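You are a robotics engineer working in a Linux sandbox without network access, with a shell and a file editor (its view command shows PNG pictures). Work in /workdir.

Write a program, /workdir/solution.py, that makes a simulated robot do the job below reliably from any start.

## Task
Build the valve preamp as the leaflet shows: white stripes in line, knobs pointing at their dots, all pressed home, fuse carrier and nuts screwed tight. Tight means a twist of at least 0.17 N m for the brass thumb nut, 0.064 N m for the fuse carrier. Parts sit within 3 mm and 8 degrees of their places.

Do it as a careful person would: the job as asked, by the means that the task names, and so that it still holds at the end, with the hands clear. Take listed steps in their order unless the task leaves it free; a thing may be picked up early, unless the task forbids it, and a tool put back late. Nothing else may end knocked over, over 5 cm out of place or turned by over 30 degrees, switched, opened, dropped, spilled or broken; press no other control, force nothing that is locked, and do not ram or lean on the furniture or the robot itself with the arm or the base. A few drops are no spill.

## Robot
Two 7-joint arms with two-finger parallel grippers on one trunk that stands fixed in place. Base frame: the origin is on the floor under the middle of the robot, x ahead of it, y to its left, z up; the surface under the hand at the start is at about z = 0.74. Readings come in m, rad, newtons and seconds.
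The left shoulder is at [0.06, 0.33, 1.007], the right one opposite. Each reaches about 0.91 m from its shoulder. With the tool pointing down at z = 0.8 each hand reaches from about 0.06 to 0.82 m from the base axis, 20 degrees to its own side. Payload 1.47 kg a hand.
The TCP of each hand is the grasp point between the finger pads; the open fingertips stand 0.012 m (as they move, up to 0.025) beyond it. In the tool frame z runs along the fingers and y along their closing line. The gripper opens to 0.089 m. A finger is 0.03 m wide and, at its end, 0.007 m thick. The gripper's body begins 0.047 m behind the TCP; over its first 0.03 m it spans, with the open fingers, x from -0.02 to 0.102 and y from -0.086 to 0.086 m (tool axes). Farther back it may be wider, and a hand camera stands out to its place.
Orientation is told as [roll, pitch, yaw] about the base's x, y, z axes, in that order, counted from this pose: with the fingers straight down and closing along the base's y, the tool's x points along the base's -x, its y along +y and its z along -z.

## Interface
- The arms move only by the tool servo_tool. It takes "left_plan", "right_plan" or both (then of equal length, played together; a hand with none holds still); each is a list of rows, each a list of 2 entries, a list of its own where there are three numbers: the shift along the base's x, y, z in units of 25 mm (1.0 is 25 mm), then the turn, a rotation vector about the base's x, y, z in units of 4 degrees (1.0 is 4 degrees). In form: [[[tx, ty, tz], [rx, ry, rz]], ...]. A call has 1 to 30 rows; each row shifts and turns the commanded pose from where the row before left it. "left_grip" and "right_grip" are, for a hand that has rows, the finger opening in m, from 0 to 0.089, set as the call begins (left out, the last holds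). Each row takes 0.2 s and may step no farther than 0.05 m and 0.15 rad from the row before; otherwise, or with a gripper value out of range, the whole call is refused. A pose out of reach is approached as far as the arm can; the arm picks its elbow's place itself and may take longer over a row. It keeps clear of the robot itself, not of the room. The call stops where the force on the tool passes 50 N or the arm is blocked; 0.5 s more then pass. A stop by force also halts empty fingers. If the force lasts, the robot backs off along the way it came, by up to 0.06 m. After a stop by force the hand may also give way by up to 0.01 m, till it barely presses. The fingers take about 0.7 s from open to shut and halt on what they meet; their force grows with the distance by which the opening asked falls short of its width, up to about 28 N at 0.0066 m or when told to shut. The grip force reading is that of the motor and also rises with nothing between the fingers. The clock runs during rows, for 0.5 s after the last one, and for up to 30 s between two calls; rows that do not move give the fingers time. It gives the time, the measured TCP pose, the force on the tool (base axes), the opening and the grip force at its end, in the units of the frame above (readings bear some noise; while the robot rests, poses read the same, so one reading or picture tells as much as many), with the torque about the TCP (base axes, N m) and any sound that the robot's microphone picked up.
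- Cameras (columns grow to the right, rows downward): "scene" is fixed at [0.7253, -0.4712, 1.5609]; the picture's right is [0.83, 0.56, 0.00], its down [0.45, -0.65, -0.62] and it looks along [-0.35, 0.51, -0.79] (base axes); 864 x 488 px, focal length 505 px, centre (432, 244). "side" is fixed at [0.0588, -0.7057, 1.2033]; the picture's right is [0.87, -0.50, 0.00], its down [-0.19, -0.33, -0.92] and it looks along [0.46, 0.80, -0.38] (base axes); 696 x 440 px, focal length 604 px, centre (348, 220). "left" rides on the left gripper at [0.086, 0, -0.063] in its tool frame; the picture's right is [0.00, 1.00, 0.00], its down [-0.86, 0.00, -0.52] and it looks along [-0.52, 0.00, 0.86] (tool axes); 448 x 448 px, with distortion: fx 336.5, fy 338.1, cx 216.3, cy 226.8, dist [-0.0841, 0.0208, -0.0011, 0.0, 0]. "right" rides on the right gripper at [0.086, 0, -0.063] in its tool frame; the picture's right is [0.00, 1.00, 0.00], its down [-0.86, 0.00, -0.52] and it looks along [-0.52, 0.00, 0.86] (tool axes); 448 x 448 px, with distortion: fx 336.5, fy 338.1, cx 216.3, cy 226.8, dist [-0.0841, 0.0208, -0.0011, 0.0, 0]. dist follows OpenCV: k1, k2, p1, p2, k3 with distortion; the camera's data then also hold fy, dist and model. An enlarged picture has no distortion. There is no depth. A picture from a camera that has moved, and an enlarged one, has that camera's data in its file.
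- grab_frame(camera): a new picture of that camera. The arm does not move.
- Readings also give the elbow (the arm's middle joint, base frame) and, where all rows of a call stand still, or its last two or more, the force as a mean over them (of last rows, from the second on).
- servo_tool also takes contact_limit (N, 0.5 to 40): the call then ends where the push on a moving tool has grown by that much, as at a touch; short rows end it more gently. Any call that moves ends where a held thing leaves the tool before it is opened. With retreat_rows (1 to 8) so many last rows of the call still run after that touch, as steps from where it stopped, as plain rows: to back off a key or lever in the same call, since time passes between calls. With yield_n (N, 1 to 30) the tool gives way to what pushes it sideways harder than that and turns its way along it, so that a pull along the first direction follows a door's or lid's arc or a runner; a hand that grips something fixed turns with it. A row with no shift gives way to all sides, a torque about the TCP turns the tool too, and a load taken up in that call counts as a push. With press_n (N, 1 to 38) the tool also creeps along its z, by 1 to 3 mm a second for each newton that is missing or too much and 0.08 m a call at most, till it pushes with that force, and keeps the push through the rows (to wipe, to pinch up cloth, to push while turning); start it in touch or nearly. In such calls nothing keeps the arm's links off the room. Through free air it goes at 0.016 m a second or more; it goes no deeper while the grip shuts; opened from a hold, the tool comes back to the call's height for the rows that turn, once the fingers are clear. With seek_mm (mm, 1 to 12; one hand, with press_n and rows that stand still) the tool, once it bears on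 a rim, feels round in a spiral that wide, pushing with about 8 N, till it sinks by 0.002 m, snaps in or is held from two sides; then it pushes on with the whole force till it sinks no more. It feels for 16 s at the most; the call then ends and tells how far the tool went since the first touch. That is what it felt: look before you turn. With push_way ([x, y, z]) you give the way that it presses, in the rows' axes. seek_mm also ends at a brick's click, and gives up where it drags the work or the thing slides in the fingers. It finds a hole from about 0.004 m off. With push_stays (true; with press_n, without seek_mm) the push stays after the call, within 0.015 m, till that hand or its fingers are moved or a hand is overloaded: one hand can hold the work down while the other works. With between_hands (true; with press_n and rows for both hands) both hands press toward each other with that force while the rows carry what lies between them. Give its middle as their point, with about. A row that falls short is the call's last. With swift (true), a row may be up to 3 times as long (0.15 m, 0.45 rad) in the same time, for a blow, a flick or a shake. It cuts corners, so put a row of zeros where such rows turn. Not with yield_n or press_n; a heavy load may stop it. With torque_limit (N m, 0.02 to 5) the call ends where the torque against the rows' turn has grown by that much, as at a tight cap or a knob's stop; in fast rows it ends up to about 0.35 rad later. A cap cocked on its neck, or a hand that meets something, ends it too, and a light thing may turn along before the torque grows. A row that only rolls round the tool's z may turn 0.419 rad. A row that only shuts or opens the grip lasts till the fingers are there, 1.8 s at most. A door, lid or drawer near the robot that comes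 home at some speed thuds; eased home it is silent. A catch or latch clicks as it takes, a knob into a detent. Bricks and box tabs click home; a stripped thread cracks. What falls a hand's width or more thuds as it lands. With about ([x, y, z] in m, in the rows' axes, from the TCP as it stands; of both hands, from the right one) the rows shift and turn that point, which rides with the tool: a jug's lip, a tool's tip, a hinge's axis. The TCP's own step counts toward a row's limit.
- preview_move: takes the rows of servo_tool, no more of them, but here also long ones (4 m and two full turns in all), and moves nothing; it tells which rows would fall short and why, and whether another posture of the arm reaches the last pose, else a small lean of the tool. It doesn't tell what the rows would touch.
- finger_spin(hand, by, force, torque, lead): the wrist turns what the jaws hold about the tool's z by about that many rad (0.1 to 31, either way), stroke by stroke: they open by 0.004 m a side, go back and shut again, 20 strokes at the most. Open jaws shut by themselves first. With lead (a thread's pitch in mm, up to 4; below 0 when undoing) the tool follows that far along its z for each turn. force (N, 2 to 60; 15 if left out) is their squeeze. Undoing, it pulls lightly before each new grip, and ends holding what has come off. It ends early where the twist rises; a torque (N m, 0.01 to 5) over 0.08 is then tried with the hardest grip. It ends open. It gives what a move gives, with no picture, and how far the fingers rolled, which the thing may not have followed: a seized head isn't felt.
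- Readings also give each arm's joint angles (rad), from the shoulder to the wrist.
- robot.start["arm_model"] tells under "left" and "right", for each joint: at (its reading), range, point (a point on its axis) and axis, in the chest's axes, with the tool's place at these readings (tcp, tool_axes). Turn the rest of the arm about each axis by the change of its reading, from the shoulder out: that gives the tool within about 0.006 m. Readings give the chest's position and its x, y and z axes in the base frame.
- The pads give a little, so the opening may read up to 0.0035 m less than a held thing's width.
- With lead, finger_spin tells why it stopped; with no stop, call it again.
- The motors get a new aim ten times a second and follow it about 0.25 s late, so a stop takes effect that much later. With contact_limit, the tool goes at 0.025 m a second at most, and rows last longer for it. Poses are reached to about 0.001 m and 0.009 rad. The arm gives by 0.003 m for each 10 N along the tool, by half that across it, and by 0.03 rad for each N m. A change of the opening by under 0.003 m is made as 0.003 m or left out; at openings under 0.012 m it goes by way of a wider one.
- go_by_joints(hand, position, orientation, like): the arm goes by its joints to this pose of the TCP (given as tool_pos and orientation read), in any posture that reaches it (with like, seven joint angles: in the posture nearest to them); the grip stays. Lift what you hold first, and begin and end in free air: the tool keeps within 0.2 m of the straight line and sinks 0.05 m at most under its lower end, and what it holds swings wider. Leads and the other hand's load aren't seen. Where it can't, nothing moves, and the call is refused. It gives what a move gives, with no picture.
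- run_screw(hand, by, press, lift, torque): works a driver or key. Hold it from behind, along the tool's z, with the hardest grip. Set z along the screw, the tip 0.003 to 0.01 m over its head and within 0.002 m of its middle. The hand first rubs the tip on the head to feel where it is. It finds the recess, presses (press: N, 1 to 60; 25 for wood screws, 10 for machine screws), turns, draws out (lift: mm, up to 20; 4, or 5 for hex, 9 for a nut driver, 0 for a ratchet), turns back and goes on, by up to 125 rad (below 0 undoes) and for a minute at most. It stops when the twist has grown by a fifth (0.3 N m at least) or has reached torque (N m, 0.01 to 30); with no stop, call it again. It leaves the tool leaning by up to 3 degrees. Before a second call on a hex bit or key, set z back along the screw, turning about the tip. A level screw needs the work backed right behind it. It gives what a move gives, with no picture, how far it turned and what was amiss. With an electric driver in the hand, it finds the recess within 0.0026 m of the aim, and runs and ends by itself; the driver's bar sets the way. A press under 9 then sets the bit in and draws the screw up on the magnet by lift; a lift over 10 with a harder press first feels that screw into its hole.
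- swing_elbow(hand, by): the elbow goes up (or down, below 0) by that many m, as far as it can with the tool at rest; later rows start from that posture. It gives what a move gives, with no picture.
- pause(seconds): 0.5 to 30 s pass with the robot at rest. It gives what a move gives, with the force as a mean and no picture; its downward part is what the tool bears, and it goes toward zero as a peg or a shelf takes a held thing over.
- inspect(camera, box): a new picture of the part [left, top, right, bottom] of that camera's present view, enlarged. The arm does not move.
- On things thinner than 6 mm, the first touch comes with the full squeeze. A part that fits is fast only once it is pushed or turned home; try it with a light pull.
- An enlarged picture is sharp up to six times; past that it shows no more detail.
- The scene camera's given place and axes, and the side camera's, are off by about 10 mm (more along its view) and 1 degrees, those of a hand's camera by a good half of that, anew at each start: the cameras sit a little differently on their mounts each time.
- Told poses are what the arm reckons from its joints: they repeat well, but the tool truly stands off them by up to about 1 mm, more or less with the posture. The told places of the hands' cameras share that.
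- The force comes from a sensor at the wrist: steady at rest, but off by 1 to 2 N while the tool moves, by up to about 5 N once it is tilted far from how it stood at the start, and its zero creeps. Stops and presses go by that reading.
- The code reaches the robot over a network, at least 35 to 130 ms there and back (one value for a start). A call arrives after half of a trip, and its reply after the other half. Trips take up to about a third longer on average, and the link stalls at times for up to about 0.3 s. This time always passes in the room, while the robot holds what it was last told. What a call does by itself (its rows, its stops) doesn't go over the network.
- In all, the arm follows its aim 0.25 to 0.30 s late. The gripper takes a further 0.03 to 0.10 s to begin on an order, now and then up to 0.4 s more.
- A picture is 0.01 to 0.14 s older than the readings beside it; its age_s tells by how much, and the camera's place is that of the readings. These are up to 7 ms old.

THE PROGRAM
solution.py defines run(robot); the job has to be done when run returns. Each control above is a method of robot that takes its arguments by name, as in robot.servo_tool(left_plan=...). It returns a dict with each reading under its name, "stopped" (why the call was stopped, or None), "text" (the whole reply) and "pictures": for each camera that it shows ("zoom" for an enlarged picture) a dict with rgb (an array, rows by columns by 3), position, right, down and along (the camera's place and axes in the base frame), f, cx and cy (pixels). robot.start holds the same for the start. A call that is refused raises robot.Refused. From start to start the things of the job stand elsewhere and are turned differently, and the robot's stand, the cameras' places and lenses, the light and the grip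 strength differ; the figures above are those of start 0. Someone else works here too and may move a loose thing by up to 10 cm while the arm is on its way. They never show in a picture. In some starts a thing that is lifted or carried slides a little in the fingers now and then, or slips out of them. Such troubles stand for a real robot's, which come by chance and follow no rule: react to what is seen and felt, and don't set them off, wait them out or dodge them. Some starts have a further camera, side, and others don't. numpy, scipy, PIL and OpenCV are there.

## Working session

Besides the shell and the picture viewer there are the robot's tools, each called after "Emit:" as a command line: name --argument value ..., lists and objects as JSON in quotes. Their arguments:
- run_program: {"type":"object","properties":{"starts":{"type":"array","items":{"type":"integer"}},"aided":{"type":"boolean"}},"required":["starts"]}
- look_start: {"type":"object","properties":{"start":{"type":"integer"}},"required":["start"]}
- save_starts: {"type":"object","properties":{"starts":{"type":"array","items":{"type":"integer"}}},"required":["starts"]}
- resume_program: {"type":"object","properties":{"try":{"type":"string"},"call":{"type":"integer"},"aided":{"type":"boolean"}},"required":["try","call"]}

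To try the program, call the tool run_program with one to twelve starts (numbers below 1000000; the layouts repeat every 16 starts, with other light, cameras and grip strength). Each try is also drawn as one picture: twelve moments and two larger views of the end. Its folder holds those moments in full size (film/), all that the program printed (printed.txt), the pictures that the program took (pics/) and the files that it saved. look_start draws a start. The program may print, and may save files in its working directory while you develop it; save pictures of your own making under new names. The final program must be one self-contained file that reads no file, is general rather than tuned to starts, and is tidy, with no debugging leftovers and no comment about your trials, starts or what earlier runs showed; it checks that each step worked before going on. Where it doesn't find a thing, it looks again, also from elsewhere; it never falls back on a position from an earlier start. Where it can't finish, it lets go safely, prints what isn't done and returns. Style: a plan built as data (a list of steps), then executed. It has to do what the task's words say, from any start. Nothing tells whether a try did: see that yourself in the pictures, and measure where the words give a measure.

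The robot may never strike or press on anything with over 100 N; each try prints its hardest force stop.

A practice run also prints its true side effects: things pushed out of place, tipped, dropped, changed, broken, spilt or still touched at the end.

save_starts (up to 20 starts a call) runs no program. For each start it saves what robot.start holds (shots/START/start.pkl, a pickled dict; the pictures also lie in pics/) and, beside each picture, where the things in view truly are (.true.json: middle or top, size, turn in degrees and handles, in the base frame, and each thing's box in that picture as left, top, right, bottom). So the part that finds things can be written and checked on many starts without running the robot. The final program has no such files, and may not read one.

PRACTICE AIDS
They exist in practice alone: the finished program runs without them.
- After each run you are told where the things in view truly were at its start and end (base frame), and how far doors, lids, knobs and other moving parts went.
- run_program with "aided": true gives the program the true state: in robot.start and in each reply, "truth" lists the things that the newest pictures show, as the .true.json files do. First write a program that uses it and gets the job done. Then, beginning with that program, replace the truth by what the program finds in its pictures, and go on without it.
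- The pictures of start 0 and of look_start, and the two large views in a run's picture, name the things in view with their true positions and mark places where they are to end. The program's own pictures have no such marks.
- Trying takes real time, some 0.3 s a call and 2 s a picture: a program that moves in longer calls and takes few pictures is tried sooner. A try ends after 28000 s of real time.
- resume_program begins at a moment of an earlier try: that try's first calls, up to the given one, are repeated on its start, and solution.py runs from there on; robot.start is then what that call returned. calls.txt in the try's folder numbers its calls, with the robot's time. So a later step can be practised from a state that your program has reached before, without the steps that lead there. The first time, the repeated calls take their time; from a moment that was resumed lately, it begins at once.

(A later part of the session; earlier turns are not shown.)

```bash
cd /workdir && cat src/g_scene.py
```

```text
# ---------------------------------------------------------------- the parts and the scene

def bar(a, b, facing, count):
    """Points along a white mark that faces this way; it runs in the plane x = 0."""
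    return np.c_[line(a, b, count)[:, :3] * MM, np.tile(facing, (count, 1))]


BASE_STRIPE = np.vstack([bar((0, -16, 15), (0, -16, 28), (0, -1, 0), 4), bar((0, -15.2, 28.7), (0, -15.8, 28.7), UP, 2)])
BODY_STRIPE = np.vstack([bar((0, -17.4, 25), (0, -17.4, 56), (0, -1, 0), 4), bar((0, -10, 59.3), (0, -16, 59.3), UP, 3)])
POINTER = bar((0, 3, 19), (0, 11, 19), UP, 5)
LIKELY = 0.44


@dataclass(eq=False)
class Kind:
    name: str
    shape: Turned
    count: int
    mark: np.ndarray = None
    spigot: float = 0.0

    def stances(self):
        """The ways it can rest on a level top: (tilt, height of its foot)."""
        shape = self.shape
        stances = [(90 * DEG, shape.radius)]
        if shape.dome is None:
            stances.append((np.pi, shape.length))
        if not self.spigot:
            stances.append((0.0, 0.0))
        elif self.spigot < 0.015:
            stances += [(25 * DEG, 1.5 * MM), (50 * DEG, 3 * MM), (100 * DEG, shape.radius + 9 * MM)]
        else:
            stances.append((108 * DEG, shape.radius + 9 * MM))
        return stances


# In the order in which they are sought, the plainest first; kinds that look alike are sought together.
FAMILIES = [
    [Kind('guard', GUARD, 1)],
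    [Kind('capacitor', CAPACITOR, 2, None, 0.010)],
    [Kind('transformer', TRANSFORMER, 1, BODY_STRIPE, 0.013)],
    [Kind('red knob', KNOBS['red'], 1, POINTER)],
    [Kind('blue knob', KNOBS['blue'], 1, POINTER)],
    [Kind('yellow knob', KNOBS['yellow'], 1, POINTER), Kind('nut', NUT, 2)],
    [Kind('large valve', LARGE_VALVE, 1, BASE_STRIPE, 0.013)],
    [Kind('can', CAN, 2)],
    [Kind('small valve', SMALL_VALVE, 2, BASE_STRIPE, 0.013)],
    [Kind('fuse carrier', FUSE, 1, None, 0.021)]]
KINDS = {kind.name: kind for family in FAMILIES for kind in family}


@dataclass(eq=False)
class Part:
    kind: Kind
    pose: np.ndarray
    marked: bool = False
    refitted: int = 0

    @property
    def upright(self):
        return self.pose[2, 2] > 0.997

    @property
    def middle(self):
        return point(self.pose, 0, 0, self.kind.shape.length / 2)


def find_mark(mark, T, views, room):
    """The turn about its own axis that puts a part's white mark where it is seen, and how plainly."""
    angles = np.arange(0, 360, 2) * DEG
    turned = T @ frame(about_z(angles))
    points, facing = apply(turned, mark[:, :3]), mark[:, 3:] @ np.swapaxes(turned[:, :3, :3], -1, -2)
    evidence, weight = np.zeros(len(angles)), np.full(len(angles), 3.0)
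    for view in views:
        left, centre, right = (view.sample(view.project(points + side * MM * turned[:, None, :3, 0])).min(-1)
                               for side in (-2.2, 0, 2.2))
        seen = view.shows(points.reshape(-1, 3), room).reshape(centre.shape)
        seen = seen * ramp(np.sum(facing * unit(view.eye - points), -1), 0.1, 0.4)
        evidence += (seen * np.clip(centre - np.maximum(left, right), -0.03, 0.2)).sum(1)
        weight += seen.sum(1)
    evidence = ndimage.gaussian_filter1d(evidence / weight, 1.5, mode='wrap')
    return angles[evidence.argmax()], evidence.max()


def overlap(a, b):
    """Whether two parts would be in the same place."""
    def core(part):
        inset = min(part.kind.shape.radius, part.kind.shape.length / 2)
        return apply(part.pose, np.linspace(inset, part.kind.shape.length - inset, 8)[:, None] * UP)

    return distance(core(a)[:, None], core(b)).min() < 0.7 * (a.kind.shape.radius + b.kind.shape.radius)


def sunk(drums, T, room, share):
    """Whether the drums' axis would come nearer to the room's things than this share of their radius."""
    low, high, radius = drums[drums[:, 1] - drums[:, 0] > 5 * MM].T
    axis = np.linspace(low, high, 5)[1:4, :, None] * T[:3, 2] + T[:3, 3]
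    return room.overlap(axis, share * np.minimum(radius, (high - low) / 4)).any()


def can_rest(part, room):
    if part.kind.shape is GUARD:
        return True
    drums = part.kind.shape.drums
    return not sunk(drums[1:] if part.kind.spigot and part.upright else drums, part.pose, room, 0.2)


def search_near(shape, T, lookouts, room, shift, turn):
    """The likeliest pose within this shift of T, and within this turn about the vertical, as a list."""
    turns = about_z(np.arange(-turn, turn + DEG, 3 * DEG)) @ T[:3, :3]
    middles = point(T, *shape.middle) + grid(*[np.arange(-shift, shift + MM, 1.5 * MM)] * 2, [0])
    return [pose for score, pose in search(shape, turns, middles, lookouts, room, 1)]


def hole_clue(T, views, room):
    """From -1 to 1: whether the pictures show the dark hole in the top of a can at T."""
    points = apply(T, np.vstack([ring(0, 0, 83, radius, 8)[:, :3] for radius in (3, 9)]) * MM)
    clues = [0.0]
    for view in views:
        if unit(view.eye - points[0]) @ T[:3, 2] > 0.25 and view.shows(points, room).all():
            inner, outer = np.median(view.sample(view.project(points)).mean(-1).reshape(2, -1), 1)
            clues.append(2 * ramp(inner / outer, 0.9, 0.7) - 1)
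    return np.sum(clues) / max(len(clues) - 1, 1)


def rate(kind, T, views, room):
    """The likeness of a part at T, with the clues that tell it from its upturned self and from its kin."""
    score = likeness(kind.shape, T, views, room)
    if kind.shape is CAN:
        score += 0.12 * hole_clue(T, views, room)
    if kind.shape is NUT or kind.mark is POINTER:
        pointer = ramp(find_mark(POINTER, T, views, room)[1], 0.02, 0.06)
        score += 0.1 * (pointer - (T[2, 2] > 0.9) * (1 - pointer) if kind.mark is POINTER else -pointer)
    return score


def examine(kind, T, views, room, spreads=(2, 1.4, 1, 0.7)):
    """Fits a part to the pictures, starting from T; gives its likeness and the part."""
    shape = kind.shape
    views = [view for view in views if view.shows(apply(T, shape.skin[::3]), None).any()]
    if not views:
        return 0.0, Part(kind, T)
    tilting = 0.01 if abs(T[2, 2]) > 0.995 else 0.08
    T = fit(shape, T, views, [3 * MM, 3 * MM, MM, tilting, tilting, 0.1], spreads, room)
    poses = [T] if kind.spigot or T[2, 2] > 0.9 else [T, T @ frame(rotation([np.pi, 0, 0]), shape.length * UP)]
    return max(((rate(kind, pose, views, room), Part(kind, pose)) for pose in poses), key=lambda entry: entry[0])


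@dataclass
class Scene:
    """Where everything is, as last seen; the poses of fitted parts are in the chassis's frame."""
    bench: np.ndarray
    chassis: np.ndarray
    loose: list
    fitted: list

    def room(self, without=None):
        def on(T, x, y, half_x, half_y, top, rounding=0, yaw=0.0, slope=0.0):
            return prism(T @ level(x * MM, y * MM, 0, yaw), half_x * MM, half_y * MM, MAT + top * MM, rounding * MM, slope)

        bench, chassis = self.bench, self.chassis
        prisms = [
            on(bench, 0, 95, 400, 265, 0),
            *[on(bench, x, y, 25, half, top) for x, y, half, top in RACKS],
            *[on(bench, 360, y, 25, 6, 14) for y in (-90, 90)],
            on(bench, 0, 233, 75, 212, 135, yaw=np.pi / 2, slope=1.8),
            on(bench, 0, 330, 212, 25, 270),
            on(chassis, 0, 0, 140, 95, 50),
            *[on(chassis, x, 0, 6, 97, 54) for x in (-146, 146)],
            on(chassis, 89, -62, 34, 20, 54),
            *[on(chassis, x, y, 0, 0, 64, 16.3) for x, y in OCTAL_SOCKETS],
            *[on(chassis, x, 0, 0, 0, 62, 14.7) for x in (-25, 40)],
            on(chassis, 100, 0, 0, 0, 74, 8.8),
            *[on(chassis, x, -58, 0, 0, 67, 4) for x in (-100, -45, 10)],
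            *[on(chassis, x, 58, 0, 0, top, radius) for x in (-122, 122) for top, radius in ((146, 6), (165, 3))]]
        for base, parts in ((np.eye(4), self.loose), (chassis, self.fitted)):
            prisms += [solid for part in parts if part is not without for solid in part.kind.shape.prisms(base @ part.pose)]
        return Room(prisms)

    def rack_poses(self, kind):
        """Where a part of this kind would stand in each hole of the racks that takes it."""
        return [self.bench @ frame(p=np.array(hole) * MM - kind.spigot * UP)
                for hole in RACK_HOLES if 0 < kind.spigot < hole[2] * MM]

    def guesses(self, kind, lookouts, bare, room):
        """Poses in which the pictures may show a part of this kind."""
        shape, guesses = kind.shape, self.rack_poses(kind)
        places = grid(np.arange(-0.56, 0.56, 0.0035), np.arange(-0.29, 0.42, 0.0035), [0])
        places = apply(self.bench, places[(np.abs(places[:, 0]) > 0.212) | (places[:, 1] < 0.16)])
        places[:, 2] = bare.height(places)
        places = places[(places[:, 2] < MAT + 0.068) & (room.height(places) == places[:, 2])]
        on_chassis = places[:, 2] > MAT + 0.04
        if shape is CAN:
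            guesses += [pose for _, pose in search(CAN_TOP, np.eye(3)[None], places + CAN_TOP.middle, lookouts, None, 3)]
        for region, count in ((places[~on_chassis], 3 + 3 * kind.count), (places[on_chassis], 2)):
            found = []
            for tilt, foot in kind.stances():
                turns = about_z(np.arange(0, 360, 15 if 0 < tilt < np.pi else 360) * DEG) @ rotation([0, tilt, 0])
                found += search(shape, turns, region + (foot + np.cos(tilt) * shape.middle[2]) * UP, lookouts, room, count)
            found.sort(key=lambda guess: -guess[0])
            for pose in [pose for score, pose in found if not sunk(shape.drums[[shape.main]], pose, room, 0.1)][:count]:
                guesses += search_near(shape, pose, lookouts, room, 6 * MM, 12 * DEG)
        return guesses

    def guard_guesses(self, lookouts):
        """Poses in which the pictures may show the guard: near its rests first, then anywhere."""
        turns = about_z(np.arange(0, 180, 3) * DEG)
        for left, height in ((0.28, 0.010), (-0.5, 0.010), (-0.5, 0.0), (-0.5, -0.012), (-0.5, 0.024)):
            places = apply(self.bench, grid(np.arange(left, 0.5, 0.004), np.arange(-0.2, 0.2, 0.004), [height]))
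            for score, pose in search(GUARD, turns, places + GUARD.middle, lookouts, None, 1):
                yield pose

    def missing(self, kind):
        return kind.count - sum(part.kind is kind for part in self.fitted + self.loose)

    def find_parts(self, lookouts):
        """Finds anew all the parts that aren't fitted yet."""
        before, self.loose = self.loose, []
        bare = self.room()
        views = [view for lookout in lookouts for view in lookout.views]

        def candidates(kind, room):
            for old in before:
                if old.kind is kind:
                    yield examine(kind, old.pose, views, room)
            for pose in self.guard_guesses(lookouts) if kind.shape is GUARD else self.guesses(kind, lookouts, bare, room):
                score, part = examine(kind, pose, views, room)
                if can_rest(part, room):
                    yield score, part

        for family in FAMILIES:
            for _ in family:
                rated = chain(*[candidates(kind, self.room()) for kind in family if self.missing(kind)])
                for score, part in rated if family[0].shape is GUARD else sorted(rated, key=lambda entry: -entry[0]):
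                    if score > LIKELY and not any(overlap(part, other) for other in self.loose):
                        self.loose.append(part)
                        if not self.missing(part.kind):
                            break
```

```bash
cd /workdir && cat src/h_plan.py
```

```text
# ---------------------------------------------------------------- choosing grips and moves

TURNS = 24
SPINS = frame(about_z(np.arange(TURNS) * 2 * np.pi / TURNS))
SPIN_SUMS = (np.arange(TURNS)[:, None] + np.arange(TURNS)) % TURNS
FINGER_PLAY = 3.5 * MM
LEAST_GAP = 1.5 * MM
LEAST_SPARE_REACH = 0.012
MOST_TILT = 68 * DEG
MOVE_COST = 5.0
HOVER = 0.035


@dataclass
class Grip:
    """The tool's frame in the part's, how wide the part is there, and how poor a hold that is."""
    frame: np.ndarray
    width: float
    cost: float

    @property
    def opening(self):
        return min(self.width + 2 * FINGER_PLAY, FULL_OPENING)

    @property
    def balls(self):
        """The open hand, then the four corners of the fingertips as they are when shut on the part."""
        corners = grid([-PAD_HALF_WIDTH, PAD_HALF_WIDTH], [-self.width / 2, self.width / 2], [tip_depth(self.width)], [0])
        return np.vstack([finger_balls(self.opening), HOUSING_BALLS + [0, 0, 0, 3 * MM], corners])


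def grip_at(R, tips, width, cost):
    return Grip(frame(R, np.array(tips) - tip_depth(width) * R[:, 2]), width, cost)


def slanted(slant):
    return rotation([0, -slant, 0]) @ FINGERS_DOWN


def side_grip(shape, slant, past, height):
    """A grip across a turned part with the fingers slanted from its axis, and the middle of their tips
    this far past the axis and this high up it; None if the pads would hold too little of it."""
    R, tips = slanted(slant), [past, 0, height]
    z = np.arange(0, shape.length, 0.5 * MM)
    radius = np.max([r * ((z >= low) & (z <= high)) for low, high, r in shape.drums], 0)
    across, _, along = ((z[:, None] * UP - tips) @ R).T
    inset = np.minimum(PAD_HALF_WIDTH - np.abs(across), np.minimum(-along, PAD_LENGTH + along))
    widest = np.max(radius * (inset > -2 * MM))
    held = (inset > 1.5 * MM) & (radius > widest - 0.3 * MM)
    if widest < 0.009 or held.sum() < 10:
        return None
    lever = abs(z[held].mean() - shape.length / 2) * abs(np.sin(slant))
    return grip_at(R, tips, 2 * widest, 0.012 / np.ptp(z[held]) + 0.005 / inset[held].max() + lever / 0.04)


def grips_on(shape):
    """Grips across a part at all slants, and from end to end, also with the pads off to one side."""
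    if shape is GUARD:
        return [grip_at(slanted(slant), [along, 0, corner + PAD_HALF_WIDTH * abs(np.sin(slant))], 2 * shape.radius,
                        abs(along) / 0.03 + corner / 0.005 + 2)
                for slant in np.array([0, -15, 15, -30, 30]) * DEG
                for along in np.arange(-2, 3) * 0.04 for corner in np.array([-6, -2.5, 2]) * MM]
    low = shape.drums[shape.drums[:, 2] > 0.009, 0].min()
    heights = np.linspace(low + 2.5 * MM, shape.length - 2.5 * MM, 7)
    depths = np.linspace(3.5 * MM, shape.radius - 2 * MM, 3)
    deeper = shape.radius + np.array([1, 4, 7] if shape.length < 0.04 else []) * MM
    asides = np.array([0, -6, 6, -11, 11]) * MM
    grips = []
    for slant in np.array([0, 15, 30, 38, 45, 52, 60, 72, 90, 108, 122, 135, 150, 165, 180]) * DEG:
        pasts = np.r_[depths, deeper] - PAD_HALF_WIDTH * abs(np.cos(slant)) if np.sin(slant) > 0.4 else asides
        for sign in ((1, -1) if np.sin(slant) > 0.01 else (1,)):
            grips += [side_grip(shape, sign * slant, sign * past, height) for past in pasts for height in heights]
    spans = [(0.0, depth, 3 + 0.008 / depth) for depth in depths]
    if low > 0.005 and shape.dome is None:
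        spans.append((low, -shape.drums[0, 2] - LEAST_GAP, 7))
    for start, depth, cost in spans:
        if shape.length - start < FULL_OPENING - 0.005:
            grips += [grip_at(np.array([[0, sign, 0], [0, 0, sign], [1, 0, 0]], float).T,
                              [depth, aside, (start + shape.length) / 2], shape.length - start, cost + abs(aside) / 0.01)
                      for sign in (1, -1) for aside in asides]
    return [grip for grip in grips if grip]


@dataclass(eq=False)
class Rest:
    """A pose in which a part may be left, from what height it may be let go, and how poor a choice it is."""
    pose: np.ndarray
    drop: float = 0.0
    in_hole: bool = False
    cost: float = 0.0


@dataclass
class Move:
    """One hand takes a part at the tool pose pick and lets it go at the tool pose put."""
    hand: Hand
    part: Part
    grip: Grip
    rest: Rest
    pick: np.ndarray
    put: np.ndarray

    @property
    def load(self):
        return np.pad(apply(inverse(self.grip.frame), self.part.kind.shape.skin), ((0, 0), (0, 1)))


def squared(part):
    """The part's pose as it rests; unless its mark is known, turned about its axis so that its y is level."""
    T, middle = part.pose, part.kind.shape.middle
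    tilt = np.arccos(np.clip(T[2, 2], -1, 1))
    if np.sin(tilt) < 0.08:
        R = about_z(heading(T)) @ rotation([0, np.pi * (tilt > 1), 0])
    else:
        R = about_z(np.arctan2(T[1, 2], T[0, 2])) @ rotation([0, tilt, 0])
    return frame(R, point(T, *middle) - R @ middle)


def free_spots(bench, room, count):
    """The roomiest places on the mat, each with the radius that is free round it."""
    step = 0.005
    xs, ys = np.arange(-0.405, 0.41, step), np.arange(-0.175, 0.365, step)
    places = apply(bench, grid(xs, ys, [0]))
    free = np.abs(room.height(places) - MAT) < MM
    space = ndimage.distance_transform_edt(free.reshape(len(xs), -1)).ravel() * step - step / 2
    merit, spots = np.minimum(space, 0.06) - 0.1 * ramp(places[:, 0], 0.55, 1.0), []
    for _ in range(count):
        k = merit.argmax()
        spots.append((places[k], space[k]))
        merit[distance(places, places[k]) < 0.09] = -1
    return spots


def upright_rests(kind, scene, room):
    """Free holes of the racks, or free spots of the mat, where a part of this kind stands."""
    radius = kind.shape.radius
    if kind.spigot:
        return [Rest(pose, kind.spigot - 7 * MM, True) for pose in scene.rack_poses(kind)
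                if not room.overlap(point(pose, 0, 0, kind.spigot + radius + 0.004), radius + 0.003)]
    return [Rest(level(*place, heading(scene.bench)), 4 * MM, cost=0.02 / space)
            for place, space in free_spots(scene.bench, room, 8) if space > radius + 0.008]


def lying_rests(kind, scene, room):
    shape, rests = kind.shape, []
    for place, space in free_spots(scene.bench, room, 6):
        for yaw in heading(scene.bench) + np.arange(8) * np.pi / 4:
            R = about_z(yaw) @ rotation([0, np.pi / 2, 0])
            pose = frame(R, place + shape.radius * UP - shape.length / 2 * R[:, 2])
            axis = apply(pose, np.linspace(0.2, 0.8, 4)[:, None] * shape.length * UP)
            if not room.overlap(axis + 0.012 * UP, shape.radius + 0.011).any():
                rests.append(Rest(pose, 9 * MM, cost=0.04 / space))
    return rests


def upturned_rests(kind, scene, room):
    shape = kind.shape
    return [Rest(frame(rotation([0, np.pi, 0]), place + shape.length * UP), 3 * MM, cost=0.04 / space)
            for place, space in free_spots(scene.bench, room, 6) if space > 0.03 and shape.dome is None]


RESTS = (upright_rests, lying_rests, upturned_rests)


class Planner:
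    """Finds the first of the fewest and safest moves that bring a part to a goal.

    Its tables hold a cost for each hand, each grip and each of TURNS turns of that grip round the part.
    """

    def __init__(self, hands, scene, part, grips=None):
        self.hands, self.scene, self.part = hands, scene, part
        self.room = scene.room(without=part)
        self.grips = grips or grips_on(part.kind.shape)
        self.frames = SPINS @ np.array([grip.frame for grip in self.grips])[:, None]
        self.balls = np.array([grip.balls for grip in self.grips], np.float32)
        self.grip_costs = np.array([grip.cost for grip in self.grips])[:, None] + MOVE_COST
        self.turns = np.arange(TURNS) % (TURNS // 2 if part.kind.shape is GUARD else 1) == 0
        self.start = squared(part)
        self.picks = self.table(Rest(self.start))[0]

    def table(self, rest, allowed=True):
        """The cost of holding the part at this rest, and how far above it the part must be let go."""
        T = rest.pose @ self.frames
        tilt = tilt_of(T)
        reach = np.array([np.minimum(*(hand.arm.spare_reach(moved(T, rise * UP)) for rise in (0, HOVER + 0.02)))
                          for hand in self.hands])
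        g, k = np.nonzero(allowed & self.turns & (tilt < MOST_TILT) & (reach.max(0) > LEAST_SPARE_REACH))
        costs, drops = np.full(tilt.shape, np.inf), np.zeros(tilt.shape)
        if len(g):
            points, radii = apply(T[g, k].astype(np.float32), self.balls[g, :, :3]), self.balls[g, :, 3]
            fits = ~Room(self.part.kind.shape.prisms(rest.pose)).overlap(points[:, :-4], radii[:, :-4]).any(1)
            g, k, points, radii = g[fits], k[fits], points[fits], radii[fits]
            drops[g, k] = self.room.overlap(points, radii + LEAST_GAP).max(1)
            fits = drops[g, k] <= rest.drop
            g, k, points, radii = g[fits], k[fits], points[fits], radii[fits]
            costs[g, k] = 0.5 * (tilt[g, k] / 0.8) ** 2 + drops[g, k] / (4 * MM)
            for gap in (3.5 * MM, 8 * MM):
                costs[g, k] += ramp(self.room.overlap(points, radii + gap).max(1) - drops[g, k], 0, 2 * gap)
        costs = costs + 2 * ramp(reach, 0.06, 0.01) + 0.3 * ramp(reach, 0.2, 0)
        return np.where(reach > LEAST_SPARE_REACH, costs, np.inf), drops

    def next_move(self, goal):
        """The move to make now, or None. The last move is made from an upright rest, with the hand nearly upright."""
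        kind, slants = self.part.kind, tilt_of(self.frames)
        table, drops = self.table(goal, slants < 31 * DEG)
        right_way = np.arange(TURNS) == 0 if self.part.marked else self.turns
        options = [(goal, table + 8 * slants, drops, np.where(right_way, 0, np.inf))]
        move = self.choose(options) if self.part.upright else None
        tables = []
        for more_rests in RESTS[:2]:
            if move is None and options and kind.shape is not GUARD and np.isfinite(self.picks).any():
                onward = np.min([(table[..., SPIN_SUMS] + left).min(-1) for _, table, _, left in options], 0)
                onward = onward + self.grip_costs
                useful = np.isfinite(onward).any((0, 2)) | np.isfinite(self.picks).any((0, 2)) | (more_rests is upright_rests)
                tables += [(rest, *self.table(rest, useful[:, None])) for rest in more_rests(kind, self.scene, self.room)]
                options = [(rest, table, drops, (table[..., SPIN_SUMS] + onward[:, :, None]).min((0, 1, 3))
                            + rest.cost + 1.5 * distance([self.start[:3, 3], goal.pose[:3, 3]], rest.pose[:3, 3]).sum())
                           for rest, table, drops in tables]
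                move = self.choose(options)
        return move

    def move_aside(self, away_from):
        """A move that takes the part to a roomy spot some way from where this part is, or None."""
        for more_rests in RESTS:
            move = self.choose([(rest, *self.table(rest, np.isfinite(self.picks).any((0, 2))[:, None]), np.full(TURNS, rest.cost))
                                for rest in more_rests(self.part.kind, self.scene, self.room)
                                if distance(rest.pose[:2, 3], away_from.middle[:2]) > 0.1])
            if move:
                return move
        return None

    def way_down(self, origin):
        """A move that sets down the part, which the one hand holds by the one grip, or None."""
        (hand,), (grip,), kind = self.hands, self.grips, self.part.kind
        rests = [Rest(origin, 4 * MM)] if kind.shape is GUARD else [
            replace(rest, cost=rest.cost + MOVE_COST * rank + 1.5 * distance(origin[:3, 3], rest.pose[:3, 3]))
            for rank, more_rests in enumerate(RESTS) for rest in more_rests(kind, self.scene, self.room)]
        moves = []
        for rest in rests:
            costs, drops = self.table(rest)
            moves += [(rest.cost + cost, Move(hand, self.part, grip, rest, hand.pose, moved(rest.pose @ T, drop * UP)))
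                      for cost, drop, T in zip(costs[0, 0], drops[0], self.frames[0]) if np.isfinite(cost)]
        for _, move in sorted(moves, key=lambda entry: entry[0])[:60]:
            if route(hand.arm, hand.joints, hand.pose, move.put, np.vstack([hand.balls, move.load]), self.room):
                return move
        return None

    def choose(self, options):
        """The cheapest move that the arm can really make to one of these options:
        (rest, its table, its drops, the cost that is left for each turn of the part there)."""
        h, g, k = np.nonzero(np.isfinite(self.picks))
        first = (self.picks + self.grip_costs)[h, g, k, None]
        totals = np.array([first + table[h[:, None], g[:, None], SPIN_SUMS[k]] + left for _, table, _, left in options])
        order = np.flatnonzero(np.isfinite(totals))
        refused = {hand: np.reshape(hand.failed_at, (-1, 4, 4)) for hand in self.hands}
        for index in order[totals.ravel()[order].argsort()[:20000]]:
            option, n, turn = np.unravel_index(index, totals.shape)
            rest, _, drops, _ = options[option]
            hand, spin = self.hands[h[n]], SPIN_SUMS[k[n], turn]
            move = Move(hand, self.part, self.grips[g[n]], rest, self.start @ self.frames[g[n], k[n]],
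                        moved(rest.pose @ self.frames[g[n], spin], drops[g[n], spin] * UP))
            if not any(alike(pose, refused[hand]).any() for pose in (move.pick, move.put)):
                fault = self.first_fault(move)
                if fault is None:
                    return move
                refused[hand] = np.concatenate([refused[hand], fault[None]])
                if sum(map(len, refused.values())) > 60:
                    break
        return None

    def first_fault(self, move):
        """The first of a move's two poses that the arm has no way to, or None."""
        arm, balls = move.hand.arm, hand_balls(move.grip.opening)
        there = route(arm, HOME_POSTURE, move.hand.home, moved(move.pick, HOVER * UP), balls, self.scene.room())
        joints = there and arm.follow(there[1], straight(there[0][-1], move.pick), self.room)
        if joints is None:
            return move.pick
        return None if route(arm, joints, move.pick, move.put, np.vstack([balls, move.load]), self.room) else move.put


def alike(T, others):
    return (distance(T[:3, 3], others[:, :3, 3]) < 0.05) & (np.abs(others - T)[:, :3, :3].max((1, 2)) < 0.17)
```

```bash
cd /workdir && cat src/i_look.py
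```

```text
# ---------------------------------------------------------------- looking

PLAIN_CHASSIS = 0.04
PLAIN_MARK = 0.025


def flat_doubt(shift, turn, rise=0.1 * MM):
    """The doubt of a thing that stays level."""
    return [shift, shift, rise, 1e-4, 1e-4, turn]


def match(shape, T, views, room):
    return np.concatenate([edge_match(view, shape, T, room) for view in views] + [np.full(10, 0.5)]).mean()


def calibrate_roughly(hand, chassis, spots):
    """Corrects a camera's mount so that the chassis is in one place from all spots; gives its pose."""
    hand.mount_error = np.zeros(7)
    middle, turns = point(chassis, *CHASSIS.middle), about_z(heading(chassis) + np.arange(-6, 7, 2) * DEG)
    places = middle + grid(*[np.arange(-0.07, 0.07, 0.003)] * 2, [0])
    rates, shifts = [np.eye(8)], [np.zeros(8)]
    for views in spots:
        for score, seen in search(CHASSIS, turns, places, [Lookout(views)], None, 1):
            if score > PLAIN_CHASSIS:
                R, ray = views[0].pose[:3, :3], point(seen, *CHASSIS.middle) - views[0].eye
                by_mount = (np.eye(3) - np.outer(ray, UP) / ray[2]) @ np.c_[R, np.cross(R.T, ray).T] * MOUNT_DOUBT[:6]
                rates.append(np.c_[-by_mount[:2], 0.1 * np.eye(2)] / (2 * MM))
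                shifts.append((seen - chassis)[:2, 3] / (2 * MM))
    state = np.linalg.lstsq(np.vstack(rates), np.concatenate(shifts), rcond=None)[0]
    hand.mount_error[:6] = state[:6] * MOUNT_DOUBT[:6]
    return fit(CHASSIS, moved(chassis, np.r_[0.1 * state[6:], 0]), sum(spots, []), flat_doubt(0.01, 0.03),
               [5, 4, 3, 2, 1.5, 1], calibrate=[hand])


class Observer:
    """Keeps the scene up to date with the hands' cameras."""

    def __init__(self, hands):
        self.hands = hands
        self.scene = Scene(None, None, [], [])
        self.surveys = 0
        self.puzzling = []

    @property
    def room(self):
        """The room as far as it is known; till then, anything up to the leaflet's height may be anywhere."""
        return Room([prism(np.eye(4), 2, 2, MAT + 0.25)]) if self.scene.bench is None else self.scene.room()

    def visit(self, hand, poses):
        """Takes the hand to the first of the poses that it can reach; False if there is none."""
        room = self.room
        for pose in poses:
            if hand.arm.spare_reach(pose) > 0.015 and not room.lift(pose, hand_balls(FULL_OPENING), 0.02):
                way = route(hand.arm, hand.joints, hand.pose, pose, hand.balls, room)
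                if way:
                    hand.move(way[0], rest=2)
                    if hand.opening < FULL_OPENING - 0.003:
                        hand.grip(FULL_OPENING)
                    return True
        return False

    def view_from(self, hand, target, size, bearing, away=0.22):
        """A list with one picture of the target from about this bearing, or an empty list."""
        def poses():
            for more, slant, turn in grid([0, 0.05], np.array([33, 43, 23, 53]) * DEG, np.array([0, 25, -25, 55, -55]) * DEG):
                eye = target + (away + more) * about_z(bearing) @ [np.sin(slant), 0, np.cos(slant)]
                yield viewing_pose(eye, target, bearing + np.pi + turn)

        return [hand.zoom(target, size)] if self.visit(hand, poses()) else []

    def find_chassis(self, views):
        """The chassis's pose, or None. Once it is known, parts on it may hide much of it."""
        scene = self.scene
        places = grid(np.arange(0.3, 0.8, 0.005), np.arange(-0.28, 0.28, 0.005), [MAT + CHASSIS.middle[2]])
        found = search(CHASSIS, about_z(np.arange(0, 360, 3) * DEG), places, [Lookout(views)], None, 4)
        if scene.bench is None:
            return found[0][1] if found and found[0][0] > PLAIN_CHASSIS else None
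        for pose in [scene.chassis] + [pose for _, pose in found]:
            room = Scene(scene.bench, pose, [], scene.fitted).room()
            pose = fit(CHASSIS, pose, views, flat_doubt(0.005, 0.03), [4, 3, 2, 1.5, 1], room)
            if match(CHASSIS, pose, views, room) > 0.6:
                return pose
        return None

    def overview(self, hand, side):
        """Looks at the whole table, from one spot after another till the chassis shows."""
        for eye, target in (((0.33, 0.1), (0.53, 0.03)), ((0.4, 0.2), (0.6, 0.05)), ((0.3, 0.0), (0.45, -0.05))):
            if self.visit(hand, [viewing_pose(np.array([eye[0], side * eye[1], 1.2]), (target[0], side * target[1], MAT), 0)]):
                views = hand.tiles()
                chassis = self.find_chassis(views)
                if chassis is not None:
                    return views, chassis
        raise Trouble('the chassis is not to be seen')

    def survey(self):
        """Looks over the table with both hands, each time from other spots, and finds everything anew."""
        scene, spots = self.scene, []
        shift = about_z(2.4 * self.surveys) @ [0.05 * min(self.surveys, 1), 0, 0]
        self.surveys += 1
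        for hand, side in zip(self.hands, (1, -1)):
            views, chassis = self.overview(hand, side)
            spots.append(views)
            scene.chassis = chassis
            middle = chassis[:3, 3] if scene.bench is None else scene.bench[:3, 3]
            for eye, target, yaw in (((-0.17, 0.13), (-0.04, 0.16), 20), ((-0.17, 0.38), (-0.04, 0.33), 20),
                                     ((0.08, 0.38), (-0.01, 0.33), 170), ((0.08, 0.13), (-0.01, 0.16), 170)):
                eye, target = middle + shift + [eye[0], side * eye[1], 0.42], middle + [target[0], side * target[1], 0]
                if self.visit(hand, [viewing_pose(eye - [back, 0, back / 2], target, side * yaw * DEG) for back in (0, 0.05, 0.1)]):
                    spots.append(hand.tiles())
            hand.park(self.room)
        views = [view for spot in spots for view in spot]
        if scene.bench is None:
            self.calibrate(chassis, spots)
        else:
            scene.chassis = fit(CHASSIS, chassis, views, flat_doubt(0.005, 0.03), [2, 1.5, 1, 0.7], self.room)
        scene.find_parts([Lookout(spot) for spot in spots + [[view] for view in self.puzzling]])
        self.puzzling = []

    def calibrate(self, chassis, spots):
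        """Finds how the cameras sit on the hands, and with that the chassis and the mat."""
        scene, views = self.scene, [view for spot in spots for view in spot]
        for hand in self.hands:
            scene.chassis = calibrate_roughly(hand, chassis, [spot for spot in spots if spot[0].hand is hand])
        places = scene.chassis[:3, 3] + BENCH.middle + grid(*[np.arange(-0.14, 0.14, 0.004)] * 2, [0])
        bench = search(BENCH, about_z(np.arange(-115, -65) * DEG), places, [Lookout(spot) for spot in spots], None, 1)[0][1]
        scene.bench = fit(BENCH, bench, views, flat_doubt(0.004, 0.02), [3, 2, 1])
        for hand, side in zip(self.hands, (1, -1)):
            for bearing, size, away in ((210, 0.26, 0.29), (240, 0.14, 0.2), (330, 0.26, 0.29), (30, 0.14, 0.2), (120, 0.2, 0.26)):
                target = scene.chassis[:3, 3] + [0, side * 0.04, 0.06]
                views += self.view_from(hand, target, size, side * bearing * DEG, away)
            hand.park(self.room)
            own = [view for view in views if view.hand is hand]
            scene.chassis = fit(CHASSIS, scene.chassis, own, flat_doubt(0.01, 0.03), [3, 2, 1.5, 1], calibrate=[hand])
            for view in own:
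                view.mask_fingers()
            scene.chassis = fit(CHASSIS_DETAIL, scene.chassis, own, flat_doubt(0.01, 0.03), [1, 0.7, 0.5, 0.4], calibrate=[hand])
            if match(CHASSIS_DETAIL, scene.chassis, own, self.room) < 0.7:
                scene.bench = None
                raise Trouble(f'the {hand.side} camera could not be calibrated')
        scene.bench = fit(BENCH, scene.bench, views, flat_doubt(0.002, 0.01), [2, 1, 0.7])

    def nearest_hand(self, place):
        return min(self.hands, key=lambda hand: distance(hand.arm.shoulder, place))

    def orbit(self, hand, target, size, bearings):
        side = np.sign(hand.arm.shoulder[1])
        return [view for bearing in bearings for view in self.view_from(hand, target, size, side * bearing * DEG)]

    def study(self, part):
        """Looks at a loose part from all round, to know its pose well and, if it stands, where its mark is."""
        kind, hand, room = part.kind, self.nearest_hand(part.middle), self.scene.room(without=part)
        size = 0.3 if kind.shape is GUARD else kind.shape.length + 0.06
        views = []
        for bearings in ((200, 320, 80), (20, 260, 140)):
            views += self.orbit(hand, part.middle, size, bearings)
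            lookouts = [Lookout([view]) for view in views]
            near = search_near(kind.shape, part.pose, lookouts, room, 0.02, 0 if part.upright else 30 * DEG)
            score, seen = max((examine(kind, pose, views, room) for pose in [part.pose] + near), key=lambda entry: entry[0])
            part.marked = False
            if score > LIKELY and len(views) > 1:
                part.pose = seen.pose
                if kind.mark is None or not part.upright or self.read_mark(hand, part, views, room):
                    hand.park(self.room)
                    return
        self.puzzling = views
        raise Trouble(f'the {kind.name} is not where it was seen')

    def read_mark(self, hand, part, views, room):
        """Turns the part's pose to where its white mark is, after a further look that faces the mark."""
        mark = part.kind.mark
        angle, evidence = find_mark(mark, part.pose, views, room)
        if evidence > 0.015:
            spot = point(part.pose @ frame(about_z(angle)), *mark[:, :3].mean(0))
            outward = spot - part.pose[:3, 3]
            views = views + self.view_from(hand, spot, 0.06, np.arctan2(outward[1], outward[0]), 0.19)
            angle, evidence = find_mark(mark, part.pose, views, room)
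        part.marked = evidence > PLAIN_MARK
        part.pose = part.pose @ frame(about_z(angle))
        return part.marked

    def mark_error(self, hand, part):
        """How far the mark of a part in its place is turned from where it belongs, as far as it shows."""
        shape, mark, room, views = part.kind.shape, part.kind.mark, self.scene.room(without=part), []
        for bearing in heading(part.pose) + np.array([-90, -40, -140]) * DEG:
            views += self.view_from(hand, point(part.pose, *mark[:, :3].mean(0)), 0.075, bearing, 0.19)
            if views:
                pose = fit(shape, part.pose, views, flat_doubt(MM, 1e-4, MM), [1.5, 1, 0.7, 0.5], room)
                angle, evidence = find_mark(mark, pose, views, room)
                if evidence > PLAIN_MARK:
                    return wrap(angle)
        return 0.0

    def check_before_pick(self, hand, part):
        """The part's pose as the hand that is about to take it sees it."""
        shape, room = part.kind.shape, self.scene.room(without=part)
        views = [hand.zoom(part.middle, 0.2 if shape is GUARD else shape.length + 0.05)]
        start = squared(part)
        pose = fit(shape, start, views, flat_doubt(MM, 0.01 * (not part.upright or shape is GUARD), 0.3 * MM), [1.5, 1, 0.7, 0.5], room)
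        if rate(part.kind, pose, views, room) < 0.36:
            raise Trouble(f'the {part.kind.name} has moved')
        return pose

    def held_pose(self, hand, shape, held):
        """How a part sits in the hand, which it may have slid in; held is its expected pose in the tool's frame."""
        tool = hand.pose
        T = tool @ held
        views = [hand.zoom(point(T, 0, 0, shape.length / 2), 0.2 if shape is GUARD else shape.length + 0.04)]
        x, y, z = tool[:3, :3].T
        pads = point(tool, 0, 0, tip_depth(hand.opening) - 0.01)
        motions = np.array([[*x, 0, 0, 0], [*z, 0, 0, 0], [*np.cross(pads - point(T, *shape.middle), y), *y],
                            [*y, 0, 0, 0], [0, 0, 0, *x], [0, 0, 0, *z]]).T
        narrow = motions * [1.5 * MM, MM, 0.04, 0.5 * MM, 0.002, 0.004], [1.2, 0.8, 0.5, 0.3]
        wide = motions * [5 * MM, 6 * MM, 0.12, 1.5 * MM, 0.006, 0.012], [5, 4, 3, 2, 1.2, 0.8, 0.5, 0.3]

        def attempt(start, limits, handicap):
            pose = fit(shape, start, views, *limits)
            return match(shape, pose, views, None) - handicap, pose

        attempts = [attempt(T, narrow, 0), attempt(T, wide, 0.03)]
        if max(score for score, _ in attempts) < 0.55:
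            for turn, slide in grid(np.arange(-60, 61, 20) * DEG, [0, 0.01, 0.02]):
                slid = frame(rotation(turn * y), pads) @ moved(T, -pads - slide * unit(UP - y[2] * y))
                attempts.append(attempt(slid, wide, 0.1))
        score, pose = max(attempts, key=lambda entry: entry[0])
        if score < 0.47:
            raise Trouble('what is held has shifted in the fingers')
        return inverse(tool) @ pose

    def check_before_put(self, hand, shape, T, target, held_part):
        """The pose of the chassis or the mat as the hand sees it past what it holds."""
        view, room = hand.zoom(target, 0.17), self.scene.room(without=held_part)
        view.mask(hand.load[:, :3] * 1.05)
        centre = point(T, *shape.middle) - target
        motions = np.diag(flat_doubt(1.5 * MM, 0.004, 0.3 * MM))
        motions[:3, 5] = 0.004 * np.cross(UP, centre)
        T = fit(shape, T, [view], motions, [2, 1.3, 0.8, 0.5], room)
        return T, match(shape, T, [view], room)
```

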